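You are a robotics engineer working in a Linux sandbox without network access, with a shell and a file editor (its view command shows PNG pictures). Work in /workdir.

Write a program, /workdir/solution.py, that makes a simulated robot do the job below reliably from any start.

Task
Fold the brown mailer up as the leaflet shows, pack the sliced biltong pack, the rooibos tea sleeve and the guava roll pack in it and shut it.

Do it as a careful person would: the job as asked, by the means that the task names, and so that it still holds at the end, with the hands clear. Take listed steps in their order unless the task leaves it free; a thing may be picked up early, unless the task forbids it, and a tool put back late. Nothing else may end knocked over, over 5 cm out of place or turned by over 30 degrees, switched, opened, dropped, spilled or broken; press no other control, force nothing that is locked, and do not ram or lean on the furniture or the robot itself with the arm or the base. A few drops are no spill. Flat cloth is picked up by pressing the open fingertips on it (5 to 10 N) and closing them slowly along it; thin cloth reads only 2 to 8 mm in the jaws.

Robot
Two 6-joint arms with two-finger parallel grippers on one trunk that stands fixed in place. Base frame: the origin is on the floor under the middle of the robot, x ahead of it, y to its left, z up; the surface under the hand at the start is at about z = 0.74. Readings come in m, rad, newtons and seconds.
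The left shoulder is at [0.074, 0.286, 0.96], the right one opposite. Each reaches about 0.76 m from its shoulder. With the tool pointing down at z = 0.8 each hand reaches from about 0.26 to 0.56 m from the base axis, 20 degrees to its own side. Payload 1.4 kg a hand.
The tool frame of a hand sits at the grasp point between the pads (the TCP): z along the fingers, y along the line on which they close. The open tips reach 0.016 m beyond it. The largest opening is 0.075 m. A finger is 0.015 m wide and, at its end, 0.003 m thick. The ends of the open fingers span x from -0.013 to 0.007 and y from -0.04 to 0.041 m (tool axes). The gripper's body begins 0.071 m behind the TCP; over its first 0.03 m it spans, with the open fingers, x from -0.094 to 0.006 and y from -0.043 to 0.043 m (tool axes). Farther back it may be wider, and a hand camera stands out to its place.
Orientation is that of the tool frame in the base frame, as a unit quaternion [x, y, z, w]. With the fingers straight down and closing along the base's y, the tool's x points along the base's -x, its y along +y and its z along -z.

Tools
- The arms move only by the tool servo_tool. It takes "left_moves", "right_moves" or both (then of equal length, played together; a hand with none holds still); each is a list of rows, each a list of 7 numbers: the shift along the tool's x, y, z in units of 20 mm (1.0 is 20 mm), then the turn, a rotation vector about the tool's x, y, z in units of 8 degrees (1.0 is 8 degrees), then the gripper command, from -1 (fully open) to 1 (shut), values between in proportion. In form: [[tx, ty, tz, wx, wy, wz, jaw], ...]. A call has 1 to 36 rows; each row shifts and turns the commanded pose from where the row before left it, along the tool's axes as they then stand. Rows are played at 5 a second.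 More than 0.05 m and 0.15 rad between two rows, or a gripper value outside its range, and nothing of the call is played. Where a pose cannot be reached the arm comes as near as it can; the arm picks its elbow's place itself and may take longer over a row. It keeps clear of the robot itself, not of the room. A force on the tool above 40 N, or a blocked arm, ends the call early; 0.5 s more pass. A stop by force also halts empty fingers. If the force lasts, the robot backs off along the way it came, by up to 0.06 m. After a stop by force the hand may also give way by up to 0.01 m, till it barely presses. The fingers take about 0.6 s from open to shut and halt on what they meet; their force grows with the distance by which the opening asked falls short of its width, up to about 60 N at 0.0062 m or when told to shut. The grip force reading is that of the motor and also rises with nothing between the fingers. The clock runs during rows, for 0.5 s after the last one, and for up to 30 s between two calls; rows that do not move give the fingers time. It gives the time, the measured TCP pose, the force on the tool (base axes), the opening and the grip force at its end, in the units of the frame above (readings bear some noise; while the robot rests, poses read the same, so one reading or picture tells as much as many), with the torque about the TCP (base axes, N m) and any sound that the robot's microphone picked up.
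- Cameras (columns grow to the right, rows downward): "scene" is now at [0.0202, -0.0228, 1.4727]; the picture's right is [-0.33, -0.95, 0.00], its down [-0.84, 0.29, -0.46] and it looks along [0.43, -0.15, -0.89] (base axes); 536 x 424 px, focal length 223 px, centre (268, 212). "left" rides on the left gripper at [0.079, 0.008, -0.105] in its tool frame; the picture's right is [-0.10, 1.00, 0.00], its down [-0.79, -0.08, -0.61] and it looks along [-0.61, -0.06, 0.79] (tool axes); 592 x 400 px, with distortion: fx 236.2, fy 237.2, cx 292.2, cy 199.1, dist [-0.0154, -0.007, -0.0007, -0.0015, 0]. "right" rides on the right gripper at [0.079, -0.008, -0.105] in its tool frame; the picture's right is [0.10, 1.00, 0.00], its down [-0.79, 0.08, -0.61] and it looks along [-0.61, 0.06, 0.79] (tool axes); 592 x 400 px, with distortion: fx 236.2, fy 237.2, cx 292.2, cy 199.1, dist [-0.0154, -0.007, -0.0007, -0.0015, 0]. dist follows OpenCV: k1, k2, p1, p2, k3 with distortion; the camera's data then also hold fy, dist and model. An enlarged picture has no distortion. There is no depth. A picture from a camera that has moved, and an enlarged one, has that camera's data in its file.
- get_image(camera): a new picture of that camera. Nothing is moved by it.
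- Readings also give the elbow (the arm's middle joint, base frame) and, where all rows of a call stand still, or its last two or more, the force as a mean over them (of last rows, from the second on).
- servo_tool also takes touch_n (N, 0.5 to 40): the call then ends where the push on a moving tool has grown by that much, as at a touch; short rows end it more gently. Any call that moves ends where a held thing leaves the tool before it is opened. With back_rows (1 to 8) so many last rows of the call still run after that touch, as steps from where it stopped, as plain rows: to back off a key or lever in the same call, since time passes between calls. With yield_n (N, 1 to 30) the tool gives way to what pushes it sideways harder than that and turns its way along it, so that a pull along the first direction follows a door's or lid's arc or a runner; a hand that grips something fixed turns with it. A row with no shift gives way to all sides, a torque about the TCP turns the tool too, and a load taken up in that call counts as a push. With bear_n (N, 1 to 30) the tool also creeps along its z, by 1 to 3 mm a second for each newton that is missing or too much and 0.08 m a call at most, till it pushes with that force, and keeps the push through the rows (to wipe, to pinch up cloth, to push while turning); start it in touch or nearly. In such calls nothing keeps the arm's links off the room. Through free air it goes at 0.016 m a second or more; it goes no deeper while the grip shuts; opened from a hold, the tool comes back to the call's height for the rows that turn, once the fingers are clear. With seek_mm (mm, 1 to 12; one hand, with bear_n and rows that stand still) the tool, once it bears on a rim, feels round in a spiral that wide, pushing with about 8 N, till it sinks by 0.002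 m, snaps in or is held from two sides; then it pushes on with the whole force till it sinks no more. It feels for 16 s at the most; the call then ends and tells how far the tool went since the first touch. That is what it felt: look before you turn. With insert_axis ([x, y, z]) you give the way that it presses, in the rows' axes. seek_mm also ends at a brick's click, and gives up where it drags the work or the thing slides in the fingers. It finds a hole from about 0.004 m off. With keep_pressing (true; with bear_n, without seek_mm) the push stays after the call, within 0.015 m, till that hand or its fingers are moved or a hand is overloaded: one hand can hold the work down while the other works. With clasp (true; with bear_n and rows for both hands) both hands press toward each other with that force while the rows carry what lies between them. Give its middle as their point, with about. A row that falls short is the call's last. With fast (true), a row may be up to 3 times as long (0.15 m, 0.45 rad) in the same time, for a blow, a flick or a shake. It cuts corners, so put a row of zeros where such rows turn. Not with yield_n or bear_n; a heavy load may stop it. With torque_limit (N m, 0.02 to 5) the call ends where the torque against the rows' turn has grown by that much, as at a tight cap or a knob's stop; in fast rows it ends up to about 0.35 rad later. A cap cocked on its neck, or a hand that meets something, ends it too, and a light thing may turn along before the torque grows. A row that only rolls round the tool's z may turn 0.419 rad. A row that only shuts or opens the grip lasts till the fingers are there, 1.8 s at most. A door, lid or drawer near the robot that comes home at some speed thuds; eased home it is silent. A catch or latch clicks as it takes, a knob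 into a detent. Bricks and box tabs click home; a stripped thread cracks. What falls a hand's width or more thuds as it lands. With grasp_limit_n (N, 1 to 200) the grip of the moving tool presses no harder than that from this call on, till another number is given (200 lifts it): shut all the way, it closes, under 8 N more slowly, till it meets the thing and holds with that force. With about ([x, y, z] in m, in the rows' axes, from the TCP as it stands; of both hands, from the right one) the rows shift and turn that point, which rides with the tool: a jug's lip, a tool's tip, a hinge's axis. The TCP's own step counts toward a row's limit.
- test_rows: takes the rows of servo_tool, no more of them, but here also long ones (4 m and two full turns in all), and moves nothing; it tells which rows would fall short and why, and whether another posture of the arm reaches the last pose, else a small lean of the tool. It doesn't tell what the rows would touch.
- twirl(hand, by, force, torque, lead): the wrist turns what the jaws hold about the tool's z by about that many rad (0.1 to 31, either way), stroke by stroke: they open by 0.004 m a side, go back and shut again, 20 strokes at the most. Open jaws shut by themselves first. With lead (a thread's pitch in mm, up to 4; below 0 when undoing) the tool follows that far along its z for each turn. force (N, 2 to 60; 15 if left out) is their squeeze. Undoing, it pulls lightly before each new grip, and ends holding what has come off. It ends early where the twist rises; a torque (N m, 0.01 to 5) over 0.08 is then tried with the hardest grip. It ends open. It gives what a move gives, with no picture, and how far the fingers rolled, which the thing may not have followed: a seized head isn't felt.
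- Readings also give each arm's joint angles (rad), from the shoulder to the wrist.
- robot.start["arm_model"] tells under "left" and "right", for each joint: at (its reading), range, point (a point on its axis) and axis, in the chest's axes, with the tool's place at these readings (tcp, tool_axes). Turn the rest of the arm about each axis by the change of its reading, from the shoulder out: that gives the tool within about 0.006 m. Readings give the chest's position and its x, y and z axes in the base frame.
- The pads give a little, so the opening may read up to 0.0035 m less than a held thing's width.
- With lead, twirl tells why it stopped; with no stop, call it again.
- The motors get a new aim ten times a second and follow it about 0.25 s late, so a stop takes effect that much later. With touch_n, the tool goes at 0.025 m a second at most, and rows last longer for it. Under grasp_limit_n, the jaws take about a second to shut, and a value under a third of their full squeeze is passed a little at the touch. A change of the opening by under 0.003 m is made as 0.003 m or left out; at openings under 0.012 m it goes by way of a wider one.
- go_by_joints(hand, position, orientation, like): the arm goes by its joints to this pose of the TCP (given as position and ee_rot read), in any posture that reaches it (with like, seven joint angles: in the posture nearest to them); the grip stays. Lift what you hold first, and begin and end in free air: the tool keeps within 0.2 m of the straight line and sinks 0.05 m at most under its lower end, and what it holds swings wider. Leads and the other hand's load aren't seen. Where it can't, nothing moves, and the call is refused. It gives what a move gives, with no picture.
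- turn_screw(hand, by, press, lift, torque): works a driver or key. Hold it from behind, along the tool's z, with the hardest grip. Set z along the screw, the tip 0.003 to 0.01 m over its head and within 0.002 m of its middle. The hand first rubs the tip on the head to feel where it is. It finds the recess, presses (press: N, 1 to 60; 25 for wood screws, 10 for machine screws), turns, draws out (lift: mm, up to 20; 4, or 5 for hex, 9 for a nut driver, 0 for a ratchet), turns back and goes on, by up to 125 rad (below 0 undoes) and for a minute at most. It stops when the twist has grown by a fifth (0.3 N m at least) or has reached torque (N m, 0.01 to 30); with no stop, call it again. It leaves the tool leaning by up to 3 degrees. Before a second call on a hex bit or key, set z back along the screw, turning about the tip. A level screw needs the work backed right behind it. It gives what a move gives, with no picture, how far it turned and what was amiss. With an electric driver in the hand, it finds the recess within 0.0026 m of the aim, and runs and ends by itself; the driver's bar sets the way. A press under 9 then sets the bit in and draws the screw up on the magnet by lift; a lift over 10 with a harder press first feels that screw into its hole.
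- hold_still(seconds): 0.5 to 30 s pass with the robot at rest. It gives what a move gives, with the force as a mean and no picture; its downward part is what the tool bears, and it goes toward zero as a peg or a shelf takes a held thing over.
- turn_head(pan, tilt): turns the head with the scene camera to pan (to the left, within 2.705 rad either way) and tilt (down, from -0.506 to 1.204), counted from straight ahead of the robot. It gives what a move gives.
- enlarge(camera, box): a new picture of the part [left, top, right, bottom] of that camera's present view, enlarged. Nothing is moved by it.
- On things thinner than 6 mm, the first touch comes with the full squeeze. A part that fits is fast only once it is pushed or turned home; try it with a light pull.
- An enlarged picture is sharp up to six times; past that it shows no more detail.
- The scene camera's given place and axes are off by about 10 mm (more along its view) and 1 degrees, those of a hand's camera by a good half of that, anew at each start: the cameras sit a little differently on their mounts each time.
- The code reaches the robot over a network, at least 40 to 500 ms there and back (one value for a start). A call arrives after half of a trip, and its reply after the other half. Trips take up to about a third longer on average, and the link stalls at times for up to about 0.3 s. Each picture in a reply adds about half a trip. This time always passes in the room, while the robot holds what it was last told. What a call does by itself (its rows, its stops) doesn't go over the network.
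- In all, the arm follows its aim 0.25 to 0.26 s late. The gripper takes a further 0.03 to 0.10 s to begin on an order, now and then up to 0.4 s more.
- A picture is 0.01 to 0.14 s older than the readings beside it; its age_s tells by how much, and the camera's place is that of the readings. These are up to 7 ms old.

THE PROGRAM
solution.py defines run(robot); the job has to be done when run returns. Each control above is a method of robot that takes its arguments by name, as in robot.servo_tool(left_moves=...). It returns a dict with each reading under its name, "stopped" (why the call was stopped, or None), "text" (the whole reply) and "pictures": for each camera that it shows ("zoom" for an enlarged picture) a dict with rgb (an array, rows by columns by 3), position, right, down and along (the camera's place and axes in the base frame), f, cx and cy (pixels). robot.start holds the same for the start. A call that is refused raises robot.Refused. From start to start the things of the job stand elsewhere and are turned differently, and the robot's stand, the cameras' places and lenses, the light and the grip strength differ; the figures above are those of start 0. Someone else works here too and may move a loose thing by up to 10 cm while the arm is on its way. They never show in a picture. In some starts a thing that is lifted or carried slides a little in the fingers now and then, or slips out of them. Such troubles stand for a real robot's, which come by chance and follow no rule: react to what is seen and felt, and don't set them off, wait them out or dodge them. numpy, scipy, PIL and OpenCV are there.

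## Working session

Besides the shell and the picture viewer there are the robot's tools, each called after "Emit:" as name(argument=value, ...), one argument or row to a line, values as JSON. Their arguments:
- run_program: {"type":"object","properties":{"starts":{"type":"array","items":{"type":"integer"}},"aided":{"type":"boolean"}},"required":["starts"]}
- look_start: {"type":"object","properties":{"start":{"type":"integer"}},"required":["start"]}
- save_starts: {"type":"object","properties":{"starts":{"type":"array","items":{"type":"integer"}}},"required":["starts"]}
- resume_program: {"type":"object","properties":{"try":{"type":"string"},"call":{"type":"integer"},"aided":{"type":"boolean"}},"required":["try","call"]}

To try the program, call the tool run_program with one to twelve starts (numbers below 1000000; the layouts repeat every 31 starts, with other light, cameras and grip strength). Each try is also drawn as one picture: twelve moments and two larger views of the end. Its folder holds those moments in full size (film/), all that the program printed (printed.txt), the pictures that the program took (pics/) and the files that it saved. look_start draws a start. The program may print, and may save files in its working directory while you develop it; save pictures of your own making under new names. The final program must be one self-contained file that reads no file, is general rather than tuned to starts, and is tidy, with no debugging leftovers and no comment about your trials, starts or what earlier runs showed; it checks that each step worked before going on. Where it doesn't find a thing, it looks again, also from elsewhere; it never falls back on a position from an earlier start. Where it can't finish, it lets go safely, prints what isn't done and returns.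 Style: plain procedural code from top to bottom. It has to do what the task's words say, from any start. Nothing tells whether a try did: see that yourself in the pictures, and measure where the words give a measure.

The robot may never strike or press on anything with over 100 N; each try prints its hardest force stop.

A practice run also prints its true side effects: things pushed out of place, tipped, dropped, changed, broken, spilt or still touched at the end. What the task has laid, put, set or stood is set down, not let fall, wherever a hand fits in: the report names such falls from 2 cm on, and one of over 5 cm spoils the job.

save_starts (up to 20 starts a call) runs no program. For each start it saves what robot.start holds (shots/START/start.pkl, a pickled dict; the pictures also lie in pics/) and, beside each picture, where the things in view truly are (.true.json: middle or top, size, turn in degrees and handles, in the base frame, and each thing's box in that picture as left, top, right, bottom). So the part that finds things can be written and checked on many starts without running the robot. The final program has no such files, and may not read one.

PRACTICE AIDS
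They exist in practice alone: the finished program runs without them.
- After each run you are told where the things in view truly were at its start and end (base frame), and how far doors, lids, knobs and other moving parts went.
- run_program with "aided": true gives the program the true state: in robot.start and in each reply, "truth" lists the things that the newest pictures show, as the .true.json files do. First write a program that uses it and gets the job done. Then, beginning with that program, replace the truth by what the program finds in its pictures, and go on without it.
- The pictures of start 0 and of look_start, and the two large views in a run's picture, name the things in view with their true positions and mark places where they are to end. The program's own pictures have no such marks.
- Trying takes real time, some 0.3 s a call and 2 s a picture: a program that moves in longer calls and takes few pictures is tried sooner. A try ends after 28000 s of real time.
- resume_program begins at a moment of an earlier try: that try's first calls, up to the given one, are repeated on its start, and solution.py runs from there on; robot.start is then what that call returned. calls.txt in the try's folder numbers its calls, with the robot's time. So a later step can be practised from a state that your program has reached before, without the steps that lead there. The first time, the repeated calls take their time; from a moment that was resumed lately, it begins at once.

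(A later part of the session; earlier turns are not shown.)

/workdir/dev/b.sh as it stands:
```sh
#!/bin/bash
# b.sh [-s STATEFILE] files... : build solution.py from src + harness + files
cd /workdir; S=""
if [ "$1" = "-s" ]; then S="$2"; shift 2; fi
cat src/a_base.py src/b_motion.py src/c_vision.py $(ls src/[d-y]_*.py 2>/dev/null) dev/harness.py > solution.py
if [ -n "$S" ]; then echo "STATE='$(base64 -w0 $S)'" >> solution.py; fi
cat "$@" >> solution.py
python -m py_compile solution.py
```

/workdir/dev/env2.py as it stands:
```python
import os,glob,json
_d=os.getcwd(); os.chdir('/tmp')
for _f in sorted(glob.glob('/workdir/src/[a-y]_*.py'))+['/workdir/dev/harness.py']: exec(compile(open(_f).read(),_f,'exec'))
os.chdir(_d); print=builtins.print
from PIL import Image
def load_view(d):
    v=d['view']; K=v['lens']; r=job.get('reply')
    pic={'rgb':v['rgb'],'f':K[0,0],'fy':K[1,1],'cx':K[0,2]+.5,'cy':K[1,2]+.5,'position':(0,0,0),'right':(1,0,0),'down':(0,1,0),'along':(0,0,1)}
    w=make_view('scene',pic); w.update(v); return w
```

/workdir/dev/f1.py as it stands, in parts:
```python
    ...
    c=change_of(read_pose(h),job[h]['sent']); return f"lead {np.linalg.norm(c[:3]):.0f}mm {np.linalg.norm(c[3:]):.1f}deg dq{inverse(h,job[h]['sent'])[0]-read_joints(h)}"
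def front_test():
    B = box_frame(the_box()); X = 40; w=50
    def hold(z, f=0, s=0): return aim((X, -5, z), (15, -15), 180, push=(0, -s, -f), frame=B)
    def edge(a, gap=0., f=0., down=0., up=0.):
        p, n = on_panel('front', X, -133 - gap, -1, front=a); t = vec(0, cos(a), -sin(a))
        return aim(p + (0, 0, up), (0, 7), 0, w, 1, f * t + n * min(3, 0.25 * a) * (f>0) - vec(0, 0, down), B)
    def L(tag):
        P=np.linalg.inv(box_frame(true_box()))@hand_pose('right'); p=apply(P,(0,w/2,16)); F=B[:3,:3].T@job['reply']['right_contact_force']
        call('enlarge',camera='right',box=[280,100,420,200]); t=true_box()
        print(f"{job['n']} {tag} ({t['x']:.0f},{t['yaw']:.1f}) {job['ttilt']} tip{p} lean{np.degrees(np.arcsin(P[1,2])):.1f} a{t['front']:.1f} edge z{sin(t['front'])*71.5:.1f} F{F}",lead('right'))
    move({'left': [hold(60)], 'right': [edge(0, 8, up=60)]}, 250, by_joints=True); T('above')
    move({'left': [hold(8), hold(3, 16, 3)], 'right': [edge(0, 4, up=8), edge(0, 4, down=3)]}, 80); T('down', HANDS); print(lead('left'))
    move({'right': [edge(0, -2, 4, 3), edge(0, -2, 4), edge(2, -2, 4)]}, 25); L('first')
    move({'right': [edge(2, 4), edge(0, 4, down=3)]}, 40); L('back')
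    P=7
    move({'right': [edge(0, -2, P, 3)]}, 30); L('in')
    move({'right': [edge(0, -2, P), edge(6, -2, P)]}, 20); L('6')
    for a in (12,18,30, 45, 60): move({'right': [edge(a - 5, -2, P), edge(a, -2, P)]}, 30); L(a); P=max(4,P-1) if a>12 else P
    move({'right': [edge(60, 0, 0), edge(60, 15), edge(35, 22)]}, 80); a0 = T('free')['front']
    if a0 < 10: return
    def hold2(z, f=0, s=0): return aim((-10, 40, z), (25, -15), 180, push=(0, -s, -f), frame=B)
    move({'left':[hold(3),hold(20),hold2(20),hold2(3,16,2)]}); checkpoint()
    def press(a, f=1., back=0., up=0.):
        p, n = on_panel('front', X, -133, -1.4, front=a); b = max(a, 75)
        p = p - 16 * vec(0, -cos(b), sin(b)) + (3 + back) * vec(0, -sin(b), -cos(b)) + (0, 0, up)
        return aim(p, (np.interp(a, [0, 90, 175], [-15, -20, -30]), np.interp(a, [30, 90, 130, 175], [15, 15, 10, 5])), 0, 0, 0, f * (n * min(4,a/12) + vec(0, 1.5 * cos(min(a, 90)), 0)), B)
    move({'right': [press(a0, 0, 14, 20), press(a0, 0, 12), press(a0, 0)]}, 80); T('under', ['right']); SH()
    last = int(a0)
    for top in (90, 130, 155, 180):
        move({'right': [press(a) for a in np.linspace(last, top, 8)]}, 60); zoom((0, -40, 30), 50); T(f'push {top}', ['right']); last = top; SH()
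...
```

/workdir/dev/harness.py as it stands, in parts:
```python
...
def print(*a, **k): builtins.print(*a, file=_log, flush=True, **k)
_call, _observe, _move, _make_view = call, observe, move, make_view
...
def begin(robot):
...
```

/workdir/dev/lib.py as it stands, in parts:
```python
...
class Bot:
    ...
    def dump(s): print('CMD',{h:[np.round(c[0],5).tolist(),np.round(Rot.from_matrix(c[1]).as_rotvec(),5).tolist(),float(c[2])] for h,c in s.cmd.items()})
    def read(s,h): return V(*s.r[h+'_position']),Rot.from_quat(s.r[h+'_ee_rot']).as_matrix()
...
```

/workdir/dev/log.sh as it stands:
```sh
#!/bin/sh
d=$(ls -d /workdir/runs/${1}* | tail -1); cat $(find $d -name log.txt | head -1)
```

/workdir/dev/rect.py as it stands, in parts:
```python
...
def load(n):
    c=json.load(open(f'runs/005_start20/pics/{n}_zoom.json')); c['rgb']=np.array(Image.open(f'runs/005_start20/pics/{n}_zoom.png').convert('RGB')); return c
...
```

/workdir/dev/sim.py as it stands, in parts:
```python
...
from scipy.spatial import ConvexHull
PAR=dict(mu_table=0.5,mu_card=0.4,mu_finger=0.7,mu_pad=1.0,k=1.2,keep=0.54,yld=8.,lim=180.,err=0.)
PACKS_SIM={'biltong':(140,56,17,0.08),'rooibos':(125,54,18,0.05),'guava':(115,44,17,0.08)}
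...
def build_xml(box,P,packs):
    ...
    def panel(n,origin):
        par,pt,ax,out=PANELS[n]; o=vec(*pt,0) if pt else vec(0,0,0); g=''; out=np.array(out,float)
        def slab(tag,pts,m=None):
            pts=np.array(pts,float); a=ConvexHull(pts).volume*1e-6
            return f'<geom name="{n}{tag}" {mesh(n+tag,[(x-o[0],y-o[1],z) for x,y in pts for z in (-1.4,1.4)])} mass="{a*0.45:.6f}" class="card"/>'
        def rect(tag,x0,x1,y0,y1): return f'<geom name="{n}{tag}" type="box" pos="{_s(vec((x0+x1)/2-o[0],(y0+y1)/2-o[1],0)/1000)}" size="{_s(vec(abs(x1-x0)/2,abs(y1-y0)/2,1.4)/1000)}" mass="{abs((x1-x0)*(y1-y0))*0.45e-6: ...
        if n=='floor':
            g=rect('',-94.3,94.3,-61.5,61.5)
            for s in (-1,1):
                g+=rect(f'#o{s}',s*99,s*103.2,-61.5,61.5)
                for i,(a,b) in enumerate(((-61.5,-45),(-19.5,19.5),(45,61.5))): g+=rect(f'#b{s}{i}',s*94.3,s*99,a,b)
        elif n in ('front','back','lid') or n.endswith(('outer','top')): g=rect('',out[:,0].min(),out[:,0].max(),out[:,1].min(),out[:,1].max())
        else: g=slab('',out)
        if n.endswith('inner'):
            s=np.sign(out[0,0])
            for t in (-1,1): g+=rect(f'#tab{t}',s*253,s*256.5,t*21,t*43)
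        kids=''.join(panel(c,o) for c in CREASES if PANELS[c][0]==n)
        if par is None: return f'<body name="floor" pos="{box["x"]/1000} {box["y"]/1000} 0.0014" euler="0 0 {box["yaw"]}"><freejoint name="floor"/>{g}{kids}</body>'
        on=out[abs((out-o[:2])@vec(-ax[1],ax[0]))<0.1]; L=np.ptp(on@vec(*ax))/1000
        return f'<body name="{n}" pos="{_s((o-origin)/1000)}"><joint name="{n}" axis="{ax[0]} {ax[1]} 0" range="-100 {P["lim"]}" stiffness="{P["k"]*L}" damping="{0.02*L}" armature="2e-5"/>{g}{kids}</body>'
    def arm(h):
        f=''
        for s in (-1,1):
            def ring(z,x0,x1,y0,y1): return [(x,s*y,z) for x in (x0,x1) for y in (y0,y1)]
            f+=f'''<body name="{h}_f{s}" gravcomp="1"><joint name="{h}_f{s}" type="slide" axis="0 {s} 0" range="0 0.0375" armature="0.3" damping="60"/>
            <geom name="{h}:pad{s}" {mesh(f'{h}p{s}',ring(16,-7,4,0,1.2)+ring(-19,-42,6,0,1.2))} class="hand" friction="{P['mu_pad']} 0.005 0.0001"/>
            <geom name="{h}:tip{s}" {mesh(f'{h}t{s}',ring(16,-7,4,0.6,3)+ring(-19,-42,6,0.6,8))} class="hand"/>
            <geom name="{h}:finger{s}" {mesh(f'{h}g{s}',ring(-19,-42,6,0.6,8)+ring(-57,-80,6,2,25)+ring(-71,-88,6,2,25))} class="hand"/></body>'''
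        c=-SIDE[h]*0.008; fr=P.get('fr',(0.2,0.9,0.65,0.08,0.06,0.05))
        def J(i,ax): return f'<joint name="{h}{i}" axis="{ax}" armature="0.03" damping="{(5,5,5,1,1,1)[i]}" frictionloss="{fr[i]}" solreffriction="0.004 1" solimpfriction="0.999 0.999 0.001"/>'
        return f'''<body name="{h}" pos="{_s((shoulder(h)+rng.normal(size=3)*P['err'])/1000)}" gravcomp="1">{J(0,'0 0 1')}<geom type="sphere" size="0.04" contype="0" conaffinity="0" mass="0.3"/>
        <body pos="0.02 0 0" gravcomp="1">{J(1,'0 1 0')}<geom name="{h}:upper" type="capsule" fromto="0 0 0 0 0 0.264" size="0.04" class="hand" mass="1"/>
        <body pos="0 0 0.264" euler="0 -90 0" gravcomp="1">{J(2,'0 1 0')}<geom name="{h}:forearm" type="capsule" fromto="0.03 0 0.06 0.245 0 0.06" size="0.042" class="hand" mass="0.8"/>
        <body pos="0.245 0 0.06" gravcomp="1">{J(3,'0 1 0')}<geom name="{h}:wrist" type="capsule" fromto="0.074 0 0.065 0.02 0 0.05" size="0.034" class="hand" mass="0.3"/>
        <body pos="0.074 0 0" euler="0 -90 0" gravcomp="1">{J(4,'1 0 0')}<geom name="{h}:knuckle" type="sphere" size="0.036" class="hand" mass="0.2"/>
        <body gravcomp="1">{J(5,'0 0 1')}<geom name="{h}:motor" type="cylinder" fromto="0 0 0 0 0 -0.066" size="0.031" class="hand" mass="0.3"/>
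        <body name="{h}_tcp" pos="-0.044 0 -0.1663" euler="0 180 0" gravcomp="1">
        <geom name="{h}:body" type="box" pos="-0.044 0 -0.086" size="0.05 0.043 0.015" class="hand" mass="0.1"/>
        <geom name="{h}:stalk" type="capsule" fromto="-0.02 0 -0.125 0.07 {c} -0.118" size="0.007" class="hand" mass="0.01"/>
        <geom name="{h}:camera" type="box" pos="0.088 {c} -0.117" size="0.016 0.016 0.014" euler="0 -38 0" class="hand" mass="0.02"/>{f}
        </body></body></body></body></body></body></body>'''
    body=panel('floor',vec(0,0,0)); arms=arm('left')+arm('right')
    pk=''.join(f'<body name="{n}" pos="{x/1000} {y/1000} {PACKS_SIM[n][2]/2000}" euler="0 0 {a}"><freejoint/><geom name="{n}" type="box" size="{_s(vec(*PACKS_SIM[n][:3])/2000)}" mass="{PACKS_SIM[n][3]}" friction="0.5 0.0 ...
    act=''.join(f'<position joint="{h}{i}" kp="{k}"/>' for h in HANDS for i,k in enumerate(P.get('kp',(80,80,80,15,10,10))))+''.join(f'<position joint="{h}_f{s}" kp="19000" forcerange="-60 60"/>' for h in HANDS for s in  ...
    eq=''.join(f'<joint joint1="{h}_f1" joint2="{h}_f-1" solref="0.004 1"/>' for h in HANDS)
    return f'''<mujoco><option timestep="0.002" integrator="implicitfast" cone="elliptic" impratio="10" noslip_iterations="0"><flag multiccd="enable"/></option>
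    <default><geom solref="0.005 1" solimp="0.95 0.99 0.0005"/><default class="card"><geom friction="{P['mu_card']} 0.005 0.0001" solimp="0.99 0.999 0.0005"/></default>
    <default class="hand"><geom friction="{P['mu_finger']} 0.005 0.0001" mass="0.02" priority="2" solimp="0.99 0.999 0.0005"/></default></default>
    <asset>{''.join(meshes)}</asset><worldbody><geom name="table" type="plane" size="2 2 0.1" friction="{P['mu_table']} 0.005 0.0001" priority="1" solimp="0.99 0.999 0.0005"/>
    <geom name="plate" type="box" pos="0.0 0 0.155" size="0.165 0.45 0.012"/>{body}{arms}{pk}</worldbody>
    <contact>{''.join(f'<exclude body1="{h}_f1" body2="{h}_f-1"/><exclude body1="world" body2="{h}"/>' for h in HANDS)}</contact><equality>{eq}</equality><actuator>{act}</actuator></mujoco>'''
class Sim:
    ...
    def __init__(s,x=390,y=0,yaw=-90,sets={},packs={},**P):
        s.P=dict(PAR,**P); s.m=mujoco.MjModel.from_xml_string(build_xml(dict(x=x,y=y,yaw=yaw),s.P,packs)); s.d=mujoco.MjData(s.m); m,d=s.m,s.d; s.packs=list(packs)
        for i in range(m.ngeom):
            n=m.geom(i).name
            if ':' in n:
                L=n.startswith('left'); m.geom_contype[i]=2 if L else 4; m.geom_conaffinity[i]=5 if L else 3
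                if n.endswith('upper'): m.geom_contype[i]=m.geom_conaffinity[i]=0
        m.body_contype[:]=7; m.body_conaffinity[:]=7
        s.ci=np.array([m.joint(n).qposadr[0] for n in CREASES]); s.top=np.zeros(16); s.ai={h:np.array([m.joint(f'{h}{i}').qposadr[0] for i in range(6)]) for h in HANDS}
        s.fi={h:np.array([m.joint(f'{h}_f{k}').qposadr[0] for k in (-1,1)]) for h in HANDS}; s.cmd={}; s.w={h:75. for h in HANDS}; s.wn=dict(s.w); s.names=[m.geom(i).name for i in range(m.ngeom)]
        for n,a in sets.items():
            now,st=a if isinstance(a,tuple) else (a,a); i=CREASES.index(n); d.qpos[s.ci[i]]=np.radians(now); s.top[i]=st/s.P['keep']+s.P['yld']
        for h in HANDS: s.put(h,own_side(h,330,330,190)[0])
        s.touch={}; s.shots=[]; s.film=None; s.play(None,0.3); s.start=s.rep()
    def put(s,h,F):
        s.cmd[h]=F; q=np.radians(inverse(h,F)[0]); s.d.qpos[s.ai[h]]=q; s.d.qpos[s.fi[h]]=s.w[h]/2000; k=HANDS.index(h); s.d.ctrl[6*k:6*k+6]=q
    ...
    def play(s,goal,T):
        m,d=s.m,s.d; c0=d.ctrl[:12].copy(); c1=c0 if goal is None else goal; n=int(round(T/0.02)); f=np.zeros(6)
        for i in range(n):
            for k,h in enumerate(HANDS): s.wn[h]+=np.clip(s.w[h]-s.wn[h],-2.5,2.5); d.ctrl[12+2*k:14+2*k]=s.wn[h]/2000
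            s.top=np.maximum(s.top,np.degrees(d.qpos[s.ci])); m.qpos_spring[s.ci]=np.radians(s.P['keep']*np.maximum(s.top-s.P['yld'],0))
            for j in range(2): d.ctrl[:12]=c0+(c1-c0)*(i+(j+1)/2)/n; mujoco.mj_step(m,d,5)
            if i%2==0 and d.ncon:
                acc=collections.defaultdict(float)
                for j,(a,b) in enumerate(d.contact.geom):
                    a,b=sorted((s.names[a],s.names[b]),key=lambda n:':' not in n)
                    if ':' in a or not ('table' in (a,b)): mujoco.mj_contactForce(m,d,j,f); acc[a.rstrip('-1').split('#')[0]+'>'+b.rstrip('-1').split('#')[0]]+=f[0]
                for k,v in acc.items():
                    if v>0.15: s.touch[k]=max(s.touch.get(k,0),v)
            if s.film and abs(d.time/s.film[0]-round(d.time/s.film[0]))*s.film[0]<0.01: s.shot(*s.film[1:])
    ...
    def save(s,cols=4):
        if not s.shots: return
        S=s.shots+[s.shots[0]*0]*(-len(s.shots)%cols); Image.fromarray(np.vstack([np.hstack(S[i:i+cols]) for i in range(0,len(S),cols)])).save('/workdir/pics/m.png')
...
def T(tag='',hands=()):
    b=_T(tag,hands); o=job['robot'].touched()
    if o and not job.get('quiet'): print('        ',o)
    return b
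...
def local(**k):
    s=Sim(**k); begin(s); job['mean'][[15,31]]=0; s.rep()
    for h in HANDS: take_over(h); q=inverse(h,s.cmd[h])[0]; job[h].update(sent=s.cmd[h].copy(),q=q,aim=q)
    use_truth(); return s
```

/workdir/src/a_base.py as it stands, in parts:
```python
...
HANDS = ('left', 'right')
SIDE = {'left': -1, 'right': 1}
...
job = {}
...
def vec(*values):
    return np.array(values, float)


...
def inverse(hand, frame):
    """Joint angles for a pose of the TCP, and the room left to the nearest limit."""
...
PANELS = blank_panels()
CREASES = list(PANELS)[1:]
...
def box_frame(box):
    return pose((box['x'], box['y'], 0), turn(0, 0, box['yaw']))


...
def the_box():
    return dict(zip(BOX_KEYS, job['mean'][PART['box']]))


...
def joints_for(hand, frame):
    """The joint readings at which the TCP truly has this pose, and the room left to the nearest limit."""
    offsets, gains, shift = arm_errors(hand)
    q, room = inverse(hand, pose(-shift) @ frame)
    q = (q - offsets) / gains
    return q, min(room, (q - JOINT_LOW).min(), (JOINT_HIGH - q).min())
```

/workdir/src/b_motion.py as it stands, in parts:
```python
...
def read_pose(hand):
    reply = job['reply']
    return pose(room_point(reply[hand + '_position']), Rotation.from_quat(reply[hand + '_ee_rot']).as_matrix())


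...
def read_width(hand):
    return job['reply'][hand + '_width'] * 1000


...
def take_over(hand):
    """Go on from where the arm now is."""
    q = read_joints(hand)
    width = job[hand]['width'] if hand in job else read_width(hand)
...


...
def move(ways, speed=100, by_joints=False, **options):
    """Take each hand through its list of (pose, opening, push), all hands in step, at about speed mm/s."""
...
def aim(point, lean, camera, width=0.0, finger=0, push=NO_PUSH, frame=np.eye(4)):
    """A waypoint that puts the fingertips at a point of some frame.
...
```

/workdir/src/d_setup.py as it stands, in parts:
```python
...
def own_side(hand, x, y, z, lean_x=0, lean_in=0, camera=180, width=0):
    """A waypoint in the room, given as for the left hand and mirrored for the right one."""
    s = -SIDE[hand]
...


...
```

Emit:
resume_program(
  try="019_start29",
  call=23,
)

```text
start 29: the program ran to its end; ended at 95 s after 331 calls; force stops 0; side effects: none; picture: runs/028_start29/film.png
truly, at the start (base frame, m): brown mailer middle [0.405, -0.014, 0.741], turned -89.0 degrees; sliced biltong pack middle [0.619, 0.365, 0.748], turned -82.0 degrees; brown mailer inside top [0.409, -0.014, 0.743], turned -89.0 degrees; rooibos tea sleeve middle [0.627, -0.298, 0.749], turned 152.0 degrees; guava roll pack middle [0.371, -0.407, 0.748], turned -63.0 degrees; brown mailer left front ear middle [0.306, 0.111, 0.741], turned to -0.0 degrees (shut 90.0, open 0.0); brown mailer left outer wall middle [0.402, 0.126, 0.741], turned to 0.0 degrees (shut 90.0, open 0.0); brown mailer left wall top middle [0.401, 0.165, 0.741], turned to 0.0 degrees (shut 90.0, open 0.0); brown mailer right front ear middle [0.312, -0.144, 0.741], turned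 to -0.0 degrees (shut 90.0, open 0.0); brown mailer front wall middle [0.308, -0.017, 0.741], turned to 0.0 degrees (shut 90.0, open 0.0); brown mailer left inner wall middle [0.4, 0.205, 0.741], turned to 0.0 degrees (shut 90.0, open 0.0); brown mailer right outer wall middle [0.409, -0.154, 0.741], turned to -0.0 degrees (shut 90.0, open 0.0); brown mailer right wall top middle [0.41, -0.194, 0.741], turned to 0.0 degrees (shut 90.0, open 0.0); brown mailer left back ear middle [0.499, 0.116, 0.741], turned to 0.0 degrees (shut 90.0, open 0.0); brown mailer right inner wall middle [0.411, -0.233, 0.741], turned to 0.0 degrees (shut 90.0, open 0.0); brown mailer back wall middle [0.504, -0.012, 0.741], turned to -0.0 degrees (shut 90.0, open 0.0)
truly, at the end (base frame, m): brown mailer middle [0.405, -0.014, 0.741], turned -89.0 degrees; sliced biltong pack middle [0.619, 0.365, 0.748], turned -82.0 degrees; brown mailer inside top [0.409, -0.014, 0.743], turned -89.0 degrees; rooibos tea sleeve middle [0.627, -0.298, 0.749], turned 152.0 degrees; guava roll pack middle [0.371, -0.407, 0.748], turned -63.0 degrees; brown mailer right inner wall middle [0.411, -0.233, 0.741], turned to 0.0 degrees (shut 90.0, open 0.0); brown mailer left inner wall middle [0.4, 0.205, 0.741], turned to 0.0 degrees (shut 90.0, open 0.0); brown mailer right wall top middle [0.41, -0.194, 0.741], turned to 0.0 degrees (shut 90.0, open 0.0); brown mailer left wall top middle [0.401, 0.165, 0.741], turned to 0.0 degrees (shut 90.0, open 0.0); brown mailer right front ear middle [0.312, -0.144, 0.741], turned to -0.0 degrees (shut 90.0, open 0.0); brown mailer right outer wall middle [0.409, -0.154, 0.741], turned to -0.0 degrees (shut 90.0, open 0.0); brown mailer left outer wall middle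 [0.402, 0.126, 0.741], turned to 0.0 degrees (shut 90.0, open 0.0); brown mailer left front ear middle [0.306, 0.111, 0.741], turned to -0.0 degrees (shut 90.0, open 0.0); brown mailer right back ear middle [0.505, -0.14, 0.741], turned to 0.0 degrees (shut 90.0, open 0.0); brown mailer left back ear middle [0.499, 0.116, 0.741], turned to 0.0 degrees (shut 90.0, open 0.0); brown mailer front wall middle [0.308, -0.017, 0.741], turned to 0.0 degrees (shut 90.0, open 0.0)
truly, parts that move: brown mailer left front ear turns from 90 (shut) to 0 (open) degrees: -0 at the start, -0 to -0 on the way, -0 at the end; brown mailer left outer wall turns from 90 (shut) to 0 (open) degrees: 0 at the start, 0 to 0 on the way, 0 at the end; brown mailer left wall top turns from 90 (shut) to 0 (open) degrees: 0 at the start, 0 to 0 on the way, 0 at the end; brown mailer right front ear turns from 90 (shut) to 0 (open) degrees: -0 at the start, -0 to -0 on the way, -0 at the end; brown mailer front wall turns from 90 (shut) to 0 (open) degrees: 0 at the start, 0 to 0 on the way, 0 at the end; brown mailer left inner wall turns from 90 (shut) to 0 (open) degrees: 0 at the start, 0 to 0 on the way, 0 at the end; brown mailer right outer wall turns from 90 (shut) to 0 (open) degrees: -0 at the start, -0 to -0 on the way, -0 at the end; brown mailer right wall top turns from 90 (shut) to 0 (open) degrees: 0 at the start, 0 to 0 on the way, 0 at the end
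```

```bash
cd /workdir; dev/log.sh 028 | cut -c1-800
```

```text
every row is in reach ['stopped', 'text', 'every row is in reach', 'pictures']
every row is in reach ['stopped', 'text', 'every row is in reach', 'pictures']
```

```bash
cd /workdir; python - <<'E'
import pickle,collections,re
o=pickle.load(open('runs/028_start29/coll.pkl','rb'))
c=collections.Counter(re.sub(r'[\d.]+','#',t)[:150] for W,t in o)
for k,v in c.most_common(8): print(v,k)
print([t for W,t in o if 'meet' in t][:2])
E
sed -n 18,34p runs/028_start29/calls.txt | cut -c1-100
```

```text
192 every row is in reach
84 left hand would fall short: row #, #, # (row #: the arm would meet the other arm; short by # m and # rad; another posture of the arm reaches the last 
43 left hand would fall short: row #, # (row #: the arm would meet the other arm; short by # m and # rad; another posture of the arm reaches the last pos
6 left hand would fall short: row # (row #: the arm would meet the other arm; short by # m and # rad; another posture of the arm reaches the last pose)
4 right hand would fall short: row # (row #: the arm would meet the other arm; short by # m and # rad; another posture of the arm reaches the last pose)
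1 left hand would fall short: row #, #, #, # (row #: the arm would meet the other arm; short by # m and # rad; another posture of the arm reaches the la
['left hand would fall short: row 10, 11, 12 (row 10: the arm would meet the other arm; short by 0.009 m and 0.0 rad; another posture of the arm reaches the last pose)\nright hand would fall short: row 11, 12 (row 11: the arm would meet the other arm; short by 0.01 m and 0.0 rad; another posture of the arm reaches the last pose)', 'left hand would fall short: row 17, 18, 19 (row 17: the arm would meet the other arm; short by 0.008 m and 0.0 rad; another posture of the arm reaches the last pose)\nright hand would fall short: row 18, 19 (row 18: the arm would meet the other arm; short by 0.009 m and 0.0 rad; another posture of the arm reaches the last pose)']
18 18.0 s servo_tool
19 18.1 s get_image
20 18.7 s get_image
21 20.9 s servo_tool
22 21.1 s get_image
23 21.6 s get_image
24 23.7 s servo_tool
25 23.9 s test_rows
26 24.1 s test_rows
27 24.3 s test_rows
28 24.5 s test_rows
29 24.7 s test_rows
30 24.9 s test_rows
31 25.1 s test_rows
32 25.3 s test_rows
33 25.5 s test_rows
34 25.8 s test_rows
```

```bash
cd /workdir; cat > dev/coll.py <<'E'
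exec(open('/workdir/dev/env2.py').read()); exec(open('/workdir/dev/sim.py').read())
import re
o=pickle.load(open('/workdir/runs/028_start29/coll.pkl','rb')); s=local(x=900); m,d=s.m,s.d
G={h:[i for i,n in enumerate(s.names) if n.startswith(h+':') and 'pad' not in n] for h in HANDS}
def dist(W,gap):
    for h in HANDS:
        p,l,cam,w=W[h]; s.w[h]=w; s.put(h,aim(p+(0,-SIDE[h]*gap,0),l,cam,w)[0])
    mujoco.mj_kinematics(m,d)
    return min((1000*mujoco.mj_geomDistance(m,d,a,b,0.2,None),s.names[a][5:].rstrip('-1'),s.names[b][6:].rstrip('-1')) for a in G['left'] for b in G['right'])
gaps=np.linspace(170,-40,22); R=collections.defaultdict(list); free=[]
for W,t in o:
    k=re.findall(r'row (\d+): the arm would meet the other arm; short by ([\d.]+)',t)
    if k:
        r,sh=min((int(a),-float(b)) for a,b in k)
        if r<5: continue
        D=dist(W,gaps[r-4]-sh*1000); R[tuple(sorted(D[1:]))].append(round(D[0]))
    else: free.append(min(dist(W,g) for g in gaps[8:]))
for k,v in sorted(R.items(),key=lambda t:-len(t[1])): print(k,sorted(v))
print(np.percentile([f[0] for f in free],[0,10,25,50,75,90]))
E
python dev/coll.py
```

```text
('body', 'finger') [-47, -39, -38, -38, -38, -37, -36, -34, -34, -34, -33, -29, -26, -24, -22, -21, -20, -19, -15, -15, -15, -13, -12, -12, -9, -6, -5, -2, -2, 0, 0, 0, 0, 0, 0, 0]
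('body', 'body') [-45, -40, -39, -37, -34, -27, -26, -26, -25, -23, -21, -18, -16, -14, -12, -10, -9, -9, -9, -8, -6, -5, -5, -1, 0, 0, 0, 0, 5, 7, 12]
('finger', 'finger') [-47, -44, -41, -37, -29, -27, -27, -25, -24, -18, -17, -16, -14, -12, -4, -1, 0, 9, 11, 12]
('camera', 'finger') [-25, -23, -13, -12, -7, -2, -1, 0]
('wrist', 'wrist') [-1, 3, 6, 9, 21, 22, 23]
('finger', 'tip') [-17, -15, -8, -4, -4, -1]
('camera', 'wrist') [-9, -9, 2, 4, 5, 9]
('camera', 'motor') [-29, -27, -19, -17, -13]
('body', 'camera') [-29, -17, -9, 0]
('body', 'wrist') [5, 8, 13]
('forearm', 'wrist') [-10, -8, -2]
('body', 'tip') [-24, -1, 0]
('finger', 'stalk') [-25, -20]
('finger', 'wrist') [-14, -5]
('knuckle', 'wrist') [2]
('finger', 'motor') [-31]
[-83.6 -68.  -57.4 -43.  -30.6 -15.7]
```

```bash
cd /workdir; cat > dev/coll.py <<'E'
exec(open('/workdir/dev/env2.py').read()); exec(open('/workdir/dev/sim.py').read())
import re
o=pickle.load(open('/workdir/runs/028_start29/coll.pkl','rb')); s=local(x=900); m,d=s.m,s.d
N=['forearm','wrist','knuckle','motor','body','camera','finger1']
def dist(W,gap):
    for h in HANDS:
        p,l,cam,w=W[h]; s.w[h]=w; s.put(h,aim(p+(0,-SIDE[h]*gap,0),l,cam,w)[0])
    mujoco.mj_kinematics(m,d)
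    D=np.array([[1000*mujoco.mj_geomDistance(m,d,m.geom('left:'+a).id,m.geom('right:'+b).id,0.3,None) for a in N] for b in N]); return np.minimum(D,D.T)
gaps=np.linspace(170,-40,22); hit=[]; free=[]; ge=[]
for W,t in o:
    k=re.findall(r'row (\d+): the arm would meet the other arm; short by ([\d.]+)',t)
    if k:
        r,sh=min((int(a),-float(b)) for a,b in k); ge.append(r)
        if r<5: continue
        hit.append(dist(W,gaps[r-4]-sh*1000))
    else: free.append(np.min([dist(W,g) for g in gaps[6:]],0))
print(np.bincount(ge)); hit=np.array(hit); free=np.array(free); print(N)
print('hit min'); print(hit.min(0).round()); print('free min'); print(free.min(0).round()); print('free 10%'); print(np.percentile(free,10,axis=0).round())
E
python dev/coll.py
```

```text
[ 0  0  0  0  0  0  0  0  0  0  1  0  1  3  8 11  7 12  9  9 10 10 15 15 18  9]
['forearm', 'wrist', 'knuckle', 'motor', 'body', 'camera', 'finger1']
hit min
[[ 19. -10.  27.  38.  20.   2.  31.]
 [-10.  -3.   2.   6.  -7.  -9. -14.]
 [ 27.   2.  34.  34.   5.  -1.  -2.]
 [ 38.   6.  34.  14. -19. -29. -22.]
 [ 20.  -7.   5. -19. -45. -29. -47.]
 [  2.  -9.  -1. -29. -29.   4. -25.]
 [ 31. -14.  -2. -22. -47. -25. -37.]]
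free min
[[-84. -75. -54. -50. -31. -15.   9.]
 [-75. -67. -67. -57. -44. -29. -24.]
 [-54. -67. -69. -62. -49. -34. -41.]
 [-50. -57. -62. -61. -60. -46. -42.]
 [-31. -44. -49. -60. -61. -40. -58.]
 [-15. -29. -34. -46. -40. -20. -33.]
 [  9. -24. -41. -42. -58. -33. -48.]]
free 10%
[[-41. -62. -21. -10.  19.  37.  48.]
 [-62. -54. -40. -29. -15.  16.  22.]
 [-21. -40. -29. -38. -27.  -5.  -2.]
 [-10. -29. -38. -40. -47. -19. -22.]
 [ 19. -15. -27. -47. -46. -25. -40.]
 [ 37.  16.  -5. -19. -25.   9. -11.]
 [ 48.  22.  -2. -22. -40. -11. -27.]]
```

```bash
cd /workdir; cat > dev/e12.py <<'E'
def run(robot):
    begin(robot); move({h:[own_side(h,330,300,190)] for h in HANDS},250,by_joints=True)
    rng=np.random.default_rng(2); out=[]
    while len(out)<45:
        W={}; c=vec(rng.uniform(340,440),rng.uniform(-60,60),150)
        for h in HANDS:
            s=-SIDE[h]; W[h]=(c+(rng.uniform(-70,70),0,rng.uniform(-30,30)),(rng.uniform(-20,25),-s*rng.uniform(-5,40)),s*rng.uniform(40,250),rng.choice([0,0,50,75]))
        def P(h,gap): p,l,cam,w=W[h]; return aim(p+(0,-SIDE[h]*gap,0),l,cam,w)
        gaps=np.linspace(170,-30,12)
        if min(joints_for(h,P(h,g)[0])[1] for h in HANDS for g in gaps)<4 or min(joints_for(h,P(h,g)[0])[0][2] for h in HANDS for g in gaps)<45: continue
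        _move({h:[P(h,190)] for h in HANDS},300,by_joints=True); _move({h:[P(h,130)] for h in HANDS},300)
        for g in range(110,-40,-20):
            ok=_move({h:[P(h,g)] for h in HANDS},100)
            if not ok or 'meet' in job['reply']['text']: break
        out.append(({h:read_pose(h) for h in HANDS},{h:read_width(h) for h in HANDS},job['reply']['stopped'],'meet' in job['reply']['text'],g))
        for h in HANDS: take_over(h)
        _move({h:[P(h,190)] for h in HANDS},300)
    pickle.dump(out,open('coll.pkl','wb'))
E
dev/b.sh -s runs/019_start29/state023.pkl dev/e12.py
cat > dev/coll.py <<'E'
exec(open('/workdir/dev/env2.py').read()); exec(open('/workdir/dev/sim.py').read())
o=pickle.load(open('/workdir/runs/029_start29/coll.pkl','rb')); s=local(x=900); m,d=s.m,s.d
G={h:[i for i,n in enumerate(s.names) if n.startswith(h+':') and 'pad' not in n] for h in HANDS}
R=collections.defaultdict(list)
for F,w,st,meet,g in o:
    for h in HANDS: s.w[h]=w[h]; s.put(h,F[h])
    mujoco.mj_kinematics(m,d)
    D=min((1000*mujoco.mj_geomDistance(m,d,a,b,0.2,None),s.names[a][5:].rstrip('-1'),s.names[b][6:].rstrip('-1')) for a in G['left'] for b in G['right'])
    R[tuple(sorted(D[1:]))].append(str(round(D[0]))+('' if meet else '?')+('s' if st else ''))
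for k,v in sorted(R.items(),key=lambda t:-len(t[1])): print(k,*v)
E
```

```text
(no output)
```

Emit:
resume_program(
  try="019_start29",
  call=23,
)

```text
start 29: the program ran to its end; ended at 517 s after 407 calls; force stops 0; side effects: none; picture: runs/029_start29/film.png
truly, at the start (base frame, m): brown mailer middle [0.405, -0.014, 0.741], turned -89.0 degrees; sliced biltong pack middle [0.619, 0.365, 0.748], turned -82.0 degrees; brown mailer inside top [0.409, -0.014, 0.743], turned -89.0 degrees; rooibos tea sleeve middle [0.627, -0.298, 0.749], turned 152.0 degrees; guava roll pack middle [0.371, -0.407, 0.748], turned -63.0 degrees; brown mailer left front ear middle [0.306, 0.111, 0.741], turned to -0.0 degrees (shut 90.0, open 0.0); brown mailer left outer wall middle [0.402, 0.126, 0.741], turned to 0.0 degrees (shut 90.0, open 0.0); brown mailer left wall top middle [0.401, 0.165, 0.741], turned to 0.0 degrees (shut 90.0, open 0.0); brown mailer right front ear middle [0.312, -0.144, 0.741], turned to -0.0 degrees (shut 90.0, open 0.0); brown mailer front wall middle [0.308, -0.017, 0.741], turned to 0.0 degrees (shut 90.0, open 0.0); brown mailer left inner wall middle [0.4, 0.205, 0.741], turned to 0.0 degrees (shut 90.0, open 0.0); brown mailer right outer wall middle [0.409, -0.154, 0.741], turned to -0.0 degrees (shut 90.0, open 0.0); brown mailer right wall top middle [0.41, -0.194, 0.741], turned to 0.0 degrees (shut 90.0, open 0.0); brown mailer left back ear middle [0.499, 0.116, 0.741], turned to 0.0 degrees (shut 90.0, open 0.0); brown mailer right inner wall middle [0.411, -0.233, 0.741], turned to 0.0 degrees (shut 90.0, open 0.0); brown mailer back wall middle [0.504, -0.012, 0.741], turned to -0.0 degrees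 (shut 90.0, open 0.0)
truly, at the end (base frame, m): brown mailer middle [0.405, -0.014, 0.741], turned -89.0 degrees; sliced biltong pack middle [0.619, 0.365, 0.748], turned -82.0 degrees; brown mailer inside top [0.409, -0.014, 0.743], turned -89.0 degrees; rooibos tea sleeve middle [0.627, -0.298, 0.749], turned 152.0 degrees; guava roll pack middle [0.371, -0.407, 0.748], turned -63.0 degrees; brown mailer left inner wall middle [0.4, 0.205, 0.741], turned to 0.0 degrees (shut 90.0, open 0.0); brown mailer left wall top middle [0.401, 0.165, 0.741], turned to 0.0 degrees (shut 90.0, open 0.0); brown mailer right front ear middle [0.312, -0.144, 0.741], turned to -0.0 degrees (shut 90.0, open 0.0); brown mailer left outer wall middle [0.402, 0.126, 0.741], turned to 0.0 degrees (shut 90.0, open 0.0); brown mailer right outer wall middle [0.409, -0.154, 0.741], turned to -0.0 degrees (shut 90.0, open 0.0); brown mailer right wall top middle [0.41, -0.194, 0.741], turned to 0.0 degrees (shut 90.0, open 0.0); brown mailer left front ear middle [0.306, 0.111, 0.741], turned to -0.0 degrees (shut 90.0, open 0.0); brown mailer right inner wall middle [0.411, -0.233, 0.741], turned to 0.0 degrees (shut 90.0, open 0.0); brown mailer left back ear middle [0.499, 0.116, 0.741], turned to 0.0 degrees (shut 90.0, open 0.0); brown mailer front wall middle [0.308, -0.017, 0.741], turned to 0.0 degrees (shut 90.0, open 0.0); brown mailer right back ear middle [0.505, -0.14, 0.741], turned to 0.0 degrees (shut 90.0, open 0.0)
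truly, parts that move: brown mailer left front ear turns from 90 (shut) to 0 (open) degrees: -0 at the start, -0 to -0 on the way, -0 at the end; brown mailer left outer wall turns from 90 (shut) to 0 (open) degrees: 0 at the start, 0 to 0 on the way, 0 at the end; brown mailer left wall top turns from 90 (shut) to 0 (open) degrees: 0 at the start, 0 to 0 on the way, 0 at the end; brown mailer right front ear turns from 90 (shut) to 0 (open) degrees: -0 at the start, -0 to -0 on the way, -0 at the end; brown mailer front wall turns from 90 (shut) to 0 (open) degrees: 0 at the start, 0 to 0 on the way, 0 at the end; brown mailer left inner wall turns from 90 (shut) to 0 (open) degrees: 0 at the start, 0 to 0 on the way, 0 at the end; brown mailer right outer wall turns from 90 (shut) to 0 (open) degrees: -0 at the start, -0 to -0 on the way, -0 at the end; brown mailer right wall top turns from 90 (shut) to 0 (open) degrees: 0 at the start, 0 to 0 on the way, 0 at the end
```

```bash
cd /workdir; python dev/coll.py
```

```text
('body', 'finger') 1 -19?s 7?s 3?s 7 7? 14 -5?s 0 -4
('body', 'body') 12?s 5?s 4 5 0?s -11 -6?s 11?s
('body', 'camera') -15 -26?s -11? -27 -14 -10?s 0
('finger', 'finger') 4?s 0? 15?s -17? 0?s
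('finger', 'tip') 0 14 0?s
('forearm', 'wrist') 21 9
('wrist', 'wrist') 22?s 19?s
('camera', 'motor') -12 -14
('camera', 'wrist') -2
('camera', 'finger') -9
('body', 'tip') 0?s
('camera', 'stalk') -8?s
('knuckle', 'wrist') 26?s
('body', 'wrist') -10
```

```bash
cd /workdir; python - <<'E'
p='/workdir/dev/sim.py'; s=open(p).read()
s=s.replace("mu_finger=0.7,mu_pad=1.0,k=1.2,","mu_finger=0.45,mu_pad=0.5,Mp=1.25,")
s=s.replace('''stiffness="{P["k"]*L}" damping="{0.02*L}" armature="2e-5"/>''','''stiffness="{P["Mp"]*L}" damping="{0.03*L}" frictionloss="{0.04*L}" solimpfriction="0.99 0.99 0.001" armature="2e-5"/>''')
s=s.replace("s.top=np.zeros(16);","s.top=np.full(16,0.1); s.ji=[m.joint(n).id for n in CREASES]; s.Mp=m.jnt_stiffness[s.ji].copy();")
s=s.replace("m.qpos_spring[s.ci]=np.radians(s.P['keep']*np.maximum(s.top-s.P['yld'],0))","st=s.P['keep']*np.maximum(s.top-s.P['yld'],0); m.qpos_spring[s.ci]=np.radians(st); m.jnt_stiffness[s.ji]=s.Mp*np.tanh(s.top/15)*(1+s.P.get('hard',0.1)*s.top/90)/np.radians(s.top-st)")
s=s.replace('size="0.042" class="hand" mass="0.8"','size="0.05" class="hand" mass="0.8"').replace('size="0.034" class="hand" mass="0.3"','size="0.046" class="hand" mass="0.3"').replace('type="sphere" size="0.036"','type="sphere" size="0.046"').replace("(80,80,80,15,10,10)","(80,80,80,13,10,10)")
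open(p,'w').write(s)
E
cat > /tmp/t.py <<'E'
exec(open('/workdir/dev/env2.py').read()); exec(open('/workdir/dev/sim.py').read()); exec(open('/workdir/dev/f1.py').read())
s=local(x=405,y=-14,yaw=-88.6)
move({hand: [own_side(hand, 390, 110, 60, 35, 15, 170)] for hand in HANDS}, 250, by_joints=True); T('cal')
front_test(); s.save()
E
python /tmp/t.py | cut -c1-200
```

```text
[1] cal (405,-14,-88.6) 
  IK [2] left -0.0 [-41.9  72.3  28.   80.3 -21.2 -46.8]
  LIMIT 2 {'left': (np.float64(-8.0), array([-42. ,  72.7,  28. ,  80.4, -21.6, -47.1]))}
[2] above (405,-14,-88.6) 
         L:forearm>R:wrist:42
  LIMIT 3 {'left': (np.float64(-3.9), array([-42. ,  71.4,  32.1,  76.7, -21.6, -47.1]))}
[3] down (405,-14,-88.6)  | l tip[34.4 -1.3  4.5] e[-5.6  3.7  1.5] F[ 3.  10.4 19.1] w-0.1 | r tip[  48.1 -119.6    3. ] e[ 7.7 -7.1 -0.5] F[ 2.5 -3.3  7.4] w49.9
         L:forearm>R:wrist:18 L:tip>floor:15 R:tip>table:14
lead 76mm 9.1deg dq[-1.6  6.4  3.5 -0.9  1.  -0.5]
5 first (405,-88.6) (0, 0) tip[  50.9 -134.4    0.8] lean7.9 a0.0 edge z0.0 F[  3.6 -11.2  -4.6] lead 36mm 6.5deg dq[-1.7 -1.3 -2.3 -2.8 -0.8  0.4]
7 back (405,-88.6) (0, 0) tip[  50.6 -137.4    0.7] lean7.5 a0.0 edge z0.0 F[0.3 0.3 6.3] lead 14mm 3.2deg dq[ 0.   1.2  0.5 -1.9  3.1 -1. ]
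9 in (405,-88.6) (0, 0) tip[  50.3 -135.7    0.7] lean7.4 a0.0 edge z0.0 F[  6.5 -16.5   5. ] lead 45mm 8.5deg dq[-2.2  0.6 -2.3 -6.3 -2.6  1. ]
11 6 (405,-88.6) (0, 0) tip[  50.9 -133.     0.8] lean8.2 a0.0 edge z0.0 F[  2.9 -13.8  -8.7] lead 55mm 9.7deg dq[-2.2 -2.4 -3.1 -3.7 -2.9  1. ]
13 12 (405,-88.6) (0, 0) tip[  53.1 -133.     2. ] lean8.1 a0.5 edge z0.7 F[  1.7 -13.8 -13.7] lead 63mm 10.6deg dq[-2.4 -3.5 -3.5 -3.2 -2.9  1.1]
15 18 (405,-88.6) (0, 0) tip[  60.6 -129.9    5.7] lean9.0 a0.0 edge z0.0 F[  1.5 -14.4 -15.9] lead 64mm 11.4deg dq[-2.6 -4.1 -3.9 -3.3 -0.3  0.3]
17 30 (405,-88.6) (0, 0) tip[  69.3 -138.    12. ] lean6.7 a0.0 edge z0.0 F[  2.5 -17.8 -18.2] lead 74mm 13.6deg dq[-3.1 -4.6 -4.6 -4.1  0.3  0.3]
19 45 (405,-88.6) (0, 0) tip[  77.7 -147.4   20.9] lean3.3 a0.0 edge z0.0 F[  6.1 -25.7 -18.1] lead 85mm 16.3deg dq[-4.1 -4.6 -5.8 -5.5  0.3  0.3]
21 60 (405,-88.6) (0, 0) tip[  75.2 -147.4   24.8] lean1.4 a0.0 edge z0.0 F[  8.2 -33.1 -17.2] lead 86mm 16.5deg dq[-5.4 -4.2 -6.3 -5.2  0.3  0.3]
[22] free (405,-14,-88.6) 
         L:forearm>R:wrist:38 L:tip>floor:19 R:pad>front:3 R:tip>table:15
```

```bash
cd /workdir; python - <<'E'
p='/workdir/dev/f1.py'; s=open(p).read()
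s=s.replace("X = 40; w=50","X = 20; w=50").replace("aim((X, -5, z), (15, -15), 180,","aim((X, -12, z), (28, 0), 180,").replace("(0, 7), 0, w, 1,","(-18, 7), 0, w, 1,")
s=s.replace("hold(3, 16, 3)","hold(3, 14, 3)").replace("aim((-10, 40, z), (25, -15), 180,","aim((-25, 40, z), (30, 0), 180,").replace("hold2(3,16,2)","hold2(3,14,2)")
s=s.replace("def front_test():\n","def front_test():\n    move({hand: [own_side(hand, 330, 220, 100, 0, 20, 100)] for hand in HANDS}, 250, by_joints=True)\n").replace("'front', X, -133, -1.4","'front', 45, -133, -1.4")
open(p,'w').write(s)
E
python /tmp/t.py | cut -c1-200
```

```text
[1] cal (405,-14,-88.6) 
[3] above (405,-14,-88.6) 
         L:forearm>R:wrist:12
[4] down (405,-14,-88.6)  | l tip[ 13.1 -10.5   4.6] e[-6.8  1.6  1.7] F[-0.9  7.5 18. ] w0.1 | r tip[  27.6 -123.8    3.7] e[  6.6 -11.1   0.5] F[ 0.9 -5.4 11.7] w49.9
         L:forearm>R:wrist:7 L:pad>floor:3 L:tip>floor:8 R:tip>table:35
lead 90mm 14.2deg dq[-1.7  5.7  3.9  4.4  0.5  0.9]
6 first (405,-88.6) (0, 0) tip[  27.4 -147.9    1.4] lean4.7 a0.0 edge z0.0 F[  1.8 -14.6  -0.5] lead 50mm 8.9deg dq[-2.2 -0.6 -2.4 -4.9 -3.1  1.4]
8 back (405,-88.6) (0, 0) tip[  27.4 -148.1    1.4] lean5.0 a0.0 edge z0.0 F[ 0.5 -2.3 10.8] lead 12mm 1.2deg dq[-0.4  1.9  0.7 -2.   0.4 -0.5]
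10 in (405,-88.6) (0, 0) tip[  27.2 -146.9    1.4] lean5.0 a0.0 edge z0.0 F[  4.8 -20.1   9.8] lead 56mm 10.5deg dq[-2.7  1.3 -2.4 -7.5 -4.9  2.1]
12 6 (405,-88.6) (0, 0) tip[  35.4 -133.1    1.4] lean8.5 a0.0 edge z0.0 F[  0.3 -15.6  -6.1] lead 63mm 11.1deg dq[-2.7 -1.9 -3.1 -5.7 -0.9  0.4]
14 12 (405,-88.6) (0, 0) tip[  38.2 -133.2    2.5] lean8.5 a0.0 edge z0.1 F[ -1.1 -15.6 -12. ] lead 72mm 12.4deg dq[-2.9 -3.  -3.6 -5.4 -0.6  0.4]
16 18 (405,-88.6) (0, 0) tip[  43.7 -135.9    5.6] lean7.8 a0.0 edge z0.0 F[ -1.3 -16.3 -13. ] lead 77mm 13.5deg dq[-3.  -3.3 -3.9 -6.  -0.2  0.3]
18 30 (405,-88.6) (0, 0) tip[  51.5 -143.3   13. ] lean5.2 a0.0 edge z0.0 F[ -0.7 -17.9 -13.6] lead 82mm 14.8deg dq[-3.1 -3.4 -4.3 -6.8  0.3  0.3]
20 45 (405,-88.6) (0, 0) tip[  57.5 -148.9   22.1] lean2.2 a0.0 edge z0.0 F[  0.3 -22.  -13.2] lead 89mm 16.2deg dq[-3.7 -3.4 -4.9 -7.6  0.3  0.3]
22 60 (405,-88.6) (0, 0) tip[  61.3 -148.9   31. ] lean-0.5 a0.0 edge z0.0 F[  5.7 -29.2  -7.7] lead 88mm 16.2deg dq[-4.  -1.8 -5.3 -8.6  0.3  0.3]
[23] free (405,-14,-88.6) 
         L:forearm>R:wrist:40 L:pad>floor:6 L:tip>floor:21 R:pad>front:2 R:tip>table:24
```

```bash
cd /workdir; cat >> dev/sim.py <<'E'
def clear(W,card=False):
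    """static check of a pair of waypoints: arm to arm, arm to plate/table, joint room"""
    s=job['robot']; m,d=s.m,s.d; keep=(d.qpos.copy(),d.ctrl.copy(),dict(s.cmd),dict(s.w)); out={}
    for h,(F,w,_) in W.items(): s.w[h]=w; s.put(h,F); q,r=inverse(h,F); out[h[0]]=round(min(r,q[2]-36))
    mujoco.mj_kinematics(m,d); G={h:[i for i,n in enumerate(s.names) if n.startswith(h+':') and 'pad' not in n and 'upper' not in n] for h in HANDS}
    def md(A,B): r=min((1000*mujoco.mj_geomDistance(m,d,a,b,0.1,None),s.names[a].split(':')[-1],s.names[b].split(':')[-1]) for a in A for b in B); return (round(r[0]),r[1][:4],r[2][:7])
    if len(W)>1: out['arms']=md(G['left'],G['right'])
    A=[g for h in W for g in G[h] if 'tip' not in s.names[g]]; out['plate']=md(A,[m.geom('plate').id]); out['table']=md(A,[m.geom('table').id])[:2]
    if card: out['card']=md(A,[i for i,n in enumerate(s.names) if n.split('#')[0] in PANELS])
    d.qpos[:],d.ctrl[:],s.cmd,s.w=keep; mujoco.mj_forward(m,d); return out
E
cat > /tmp/t.py <<'E'
exec(open('/workdir/dev/env2.py').read()); exec(open('/workdir/dev/sim.py').read())
s=local(x=405,y=-14,yaw=-88.6); B=box_frame(the_box())
for Yh in (-10,15):
  for lean,cam in (((35,0),180),((35,0),270),((40,-15),270),((40,-15),230),((45,-15),300),((45,-20),180)):
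    print(Yh,lean,cam,[clear({'left':aim((20,Yh,3),lean,cam,frame=B),'right':aim((20,-133,0),(lx,7),0,50,1,frame=B)}) for lx in (-25,)])
E
python /tmp/t.py | cut -c1-200
```

```text
-10 (35, 0) 180 [{'l': 62, 'r': 43, 'arms': (10, 'fore', 'wrist'), 'plate': (66, 'knuc', 'plate'), 'table': (28, 'fing')}]
-10 (35, 0) 270 [{'l': 58, 'r': 43, 'arms': (0, 'came', 'body'), 'plate': (66, 'knuc', 'plate'), 'table': (27, 'fing')}]
-10 (40, -15) 270 [{'l': 34, 'r': 43, 'arms': (30, 'came', 'body'), 'plate': (66, 'knuc', 'plate'), 'table': (14, 'fing')}]
-10 (40, -15) 230 [{'l': 34, 'r': 43, 'arms': (0, 'fing', 'finger-'), 'plate': (66, 'knuc', 'plate'), 'table': (22, 'fing')}]
-10 (45, -15) 300 [{'l': 41, 'r': 43, 'arms': (20, 'came', 'finger-'), 'plate': (66, 'knuc', 'plate'), 'table': (-11, 'body')}]
-10 (45, -20) 180 [{'l': 39, 'r': 43, 'arms': (51, 'body', 'finger-'), 'plate': (66, 'knuc', 'plate'), 'table': (5, 'came')}]
15 (35, 0) 180 [{'l': 57, 'r': 43, 'arms': (24, 'fore', 'wrist'), 'plate': (66, 'knuc', 'plate'), 'table': (28, 'fing')}]
15 (35, 0) 270 [{'l': 48, 'r': 43, 'arms': (19, 'came', 'finger-'), 'plate': (66, 'knuc', 'plate'), 'table': (27, 'fing')}]
15 (40, -15) 270 [{'l': 23, 'r': 43, 'arms': (40, 'came', 'finger-'), 'plate': (66, 'knuc', 'plate'), 'table': (14, 'fing')}]
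15 (40, -15) 230 [{'l': 22, 'r': 43, 'arms': (77, 'body', 'finger-'), 'plate': (66, 'knuc', 'plate'), 'table': (22, 'fing')}]
15 (45, -15) 300 [{'l': 32, 'r': 43, 'arms': (38, 'came', 'finger-'), 'plate': (66, 'knuc', 'plate'), 'table': (-11, 'body')}]
15 (45, -20) 180 [{'l': 30, 'r': 43, 'arms': (0, 'fing', 'body'), 'plate': (66, 'knuc', 'plate'), 'table': (5, 'came')}]
```

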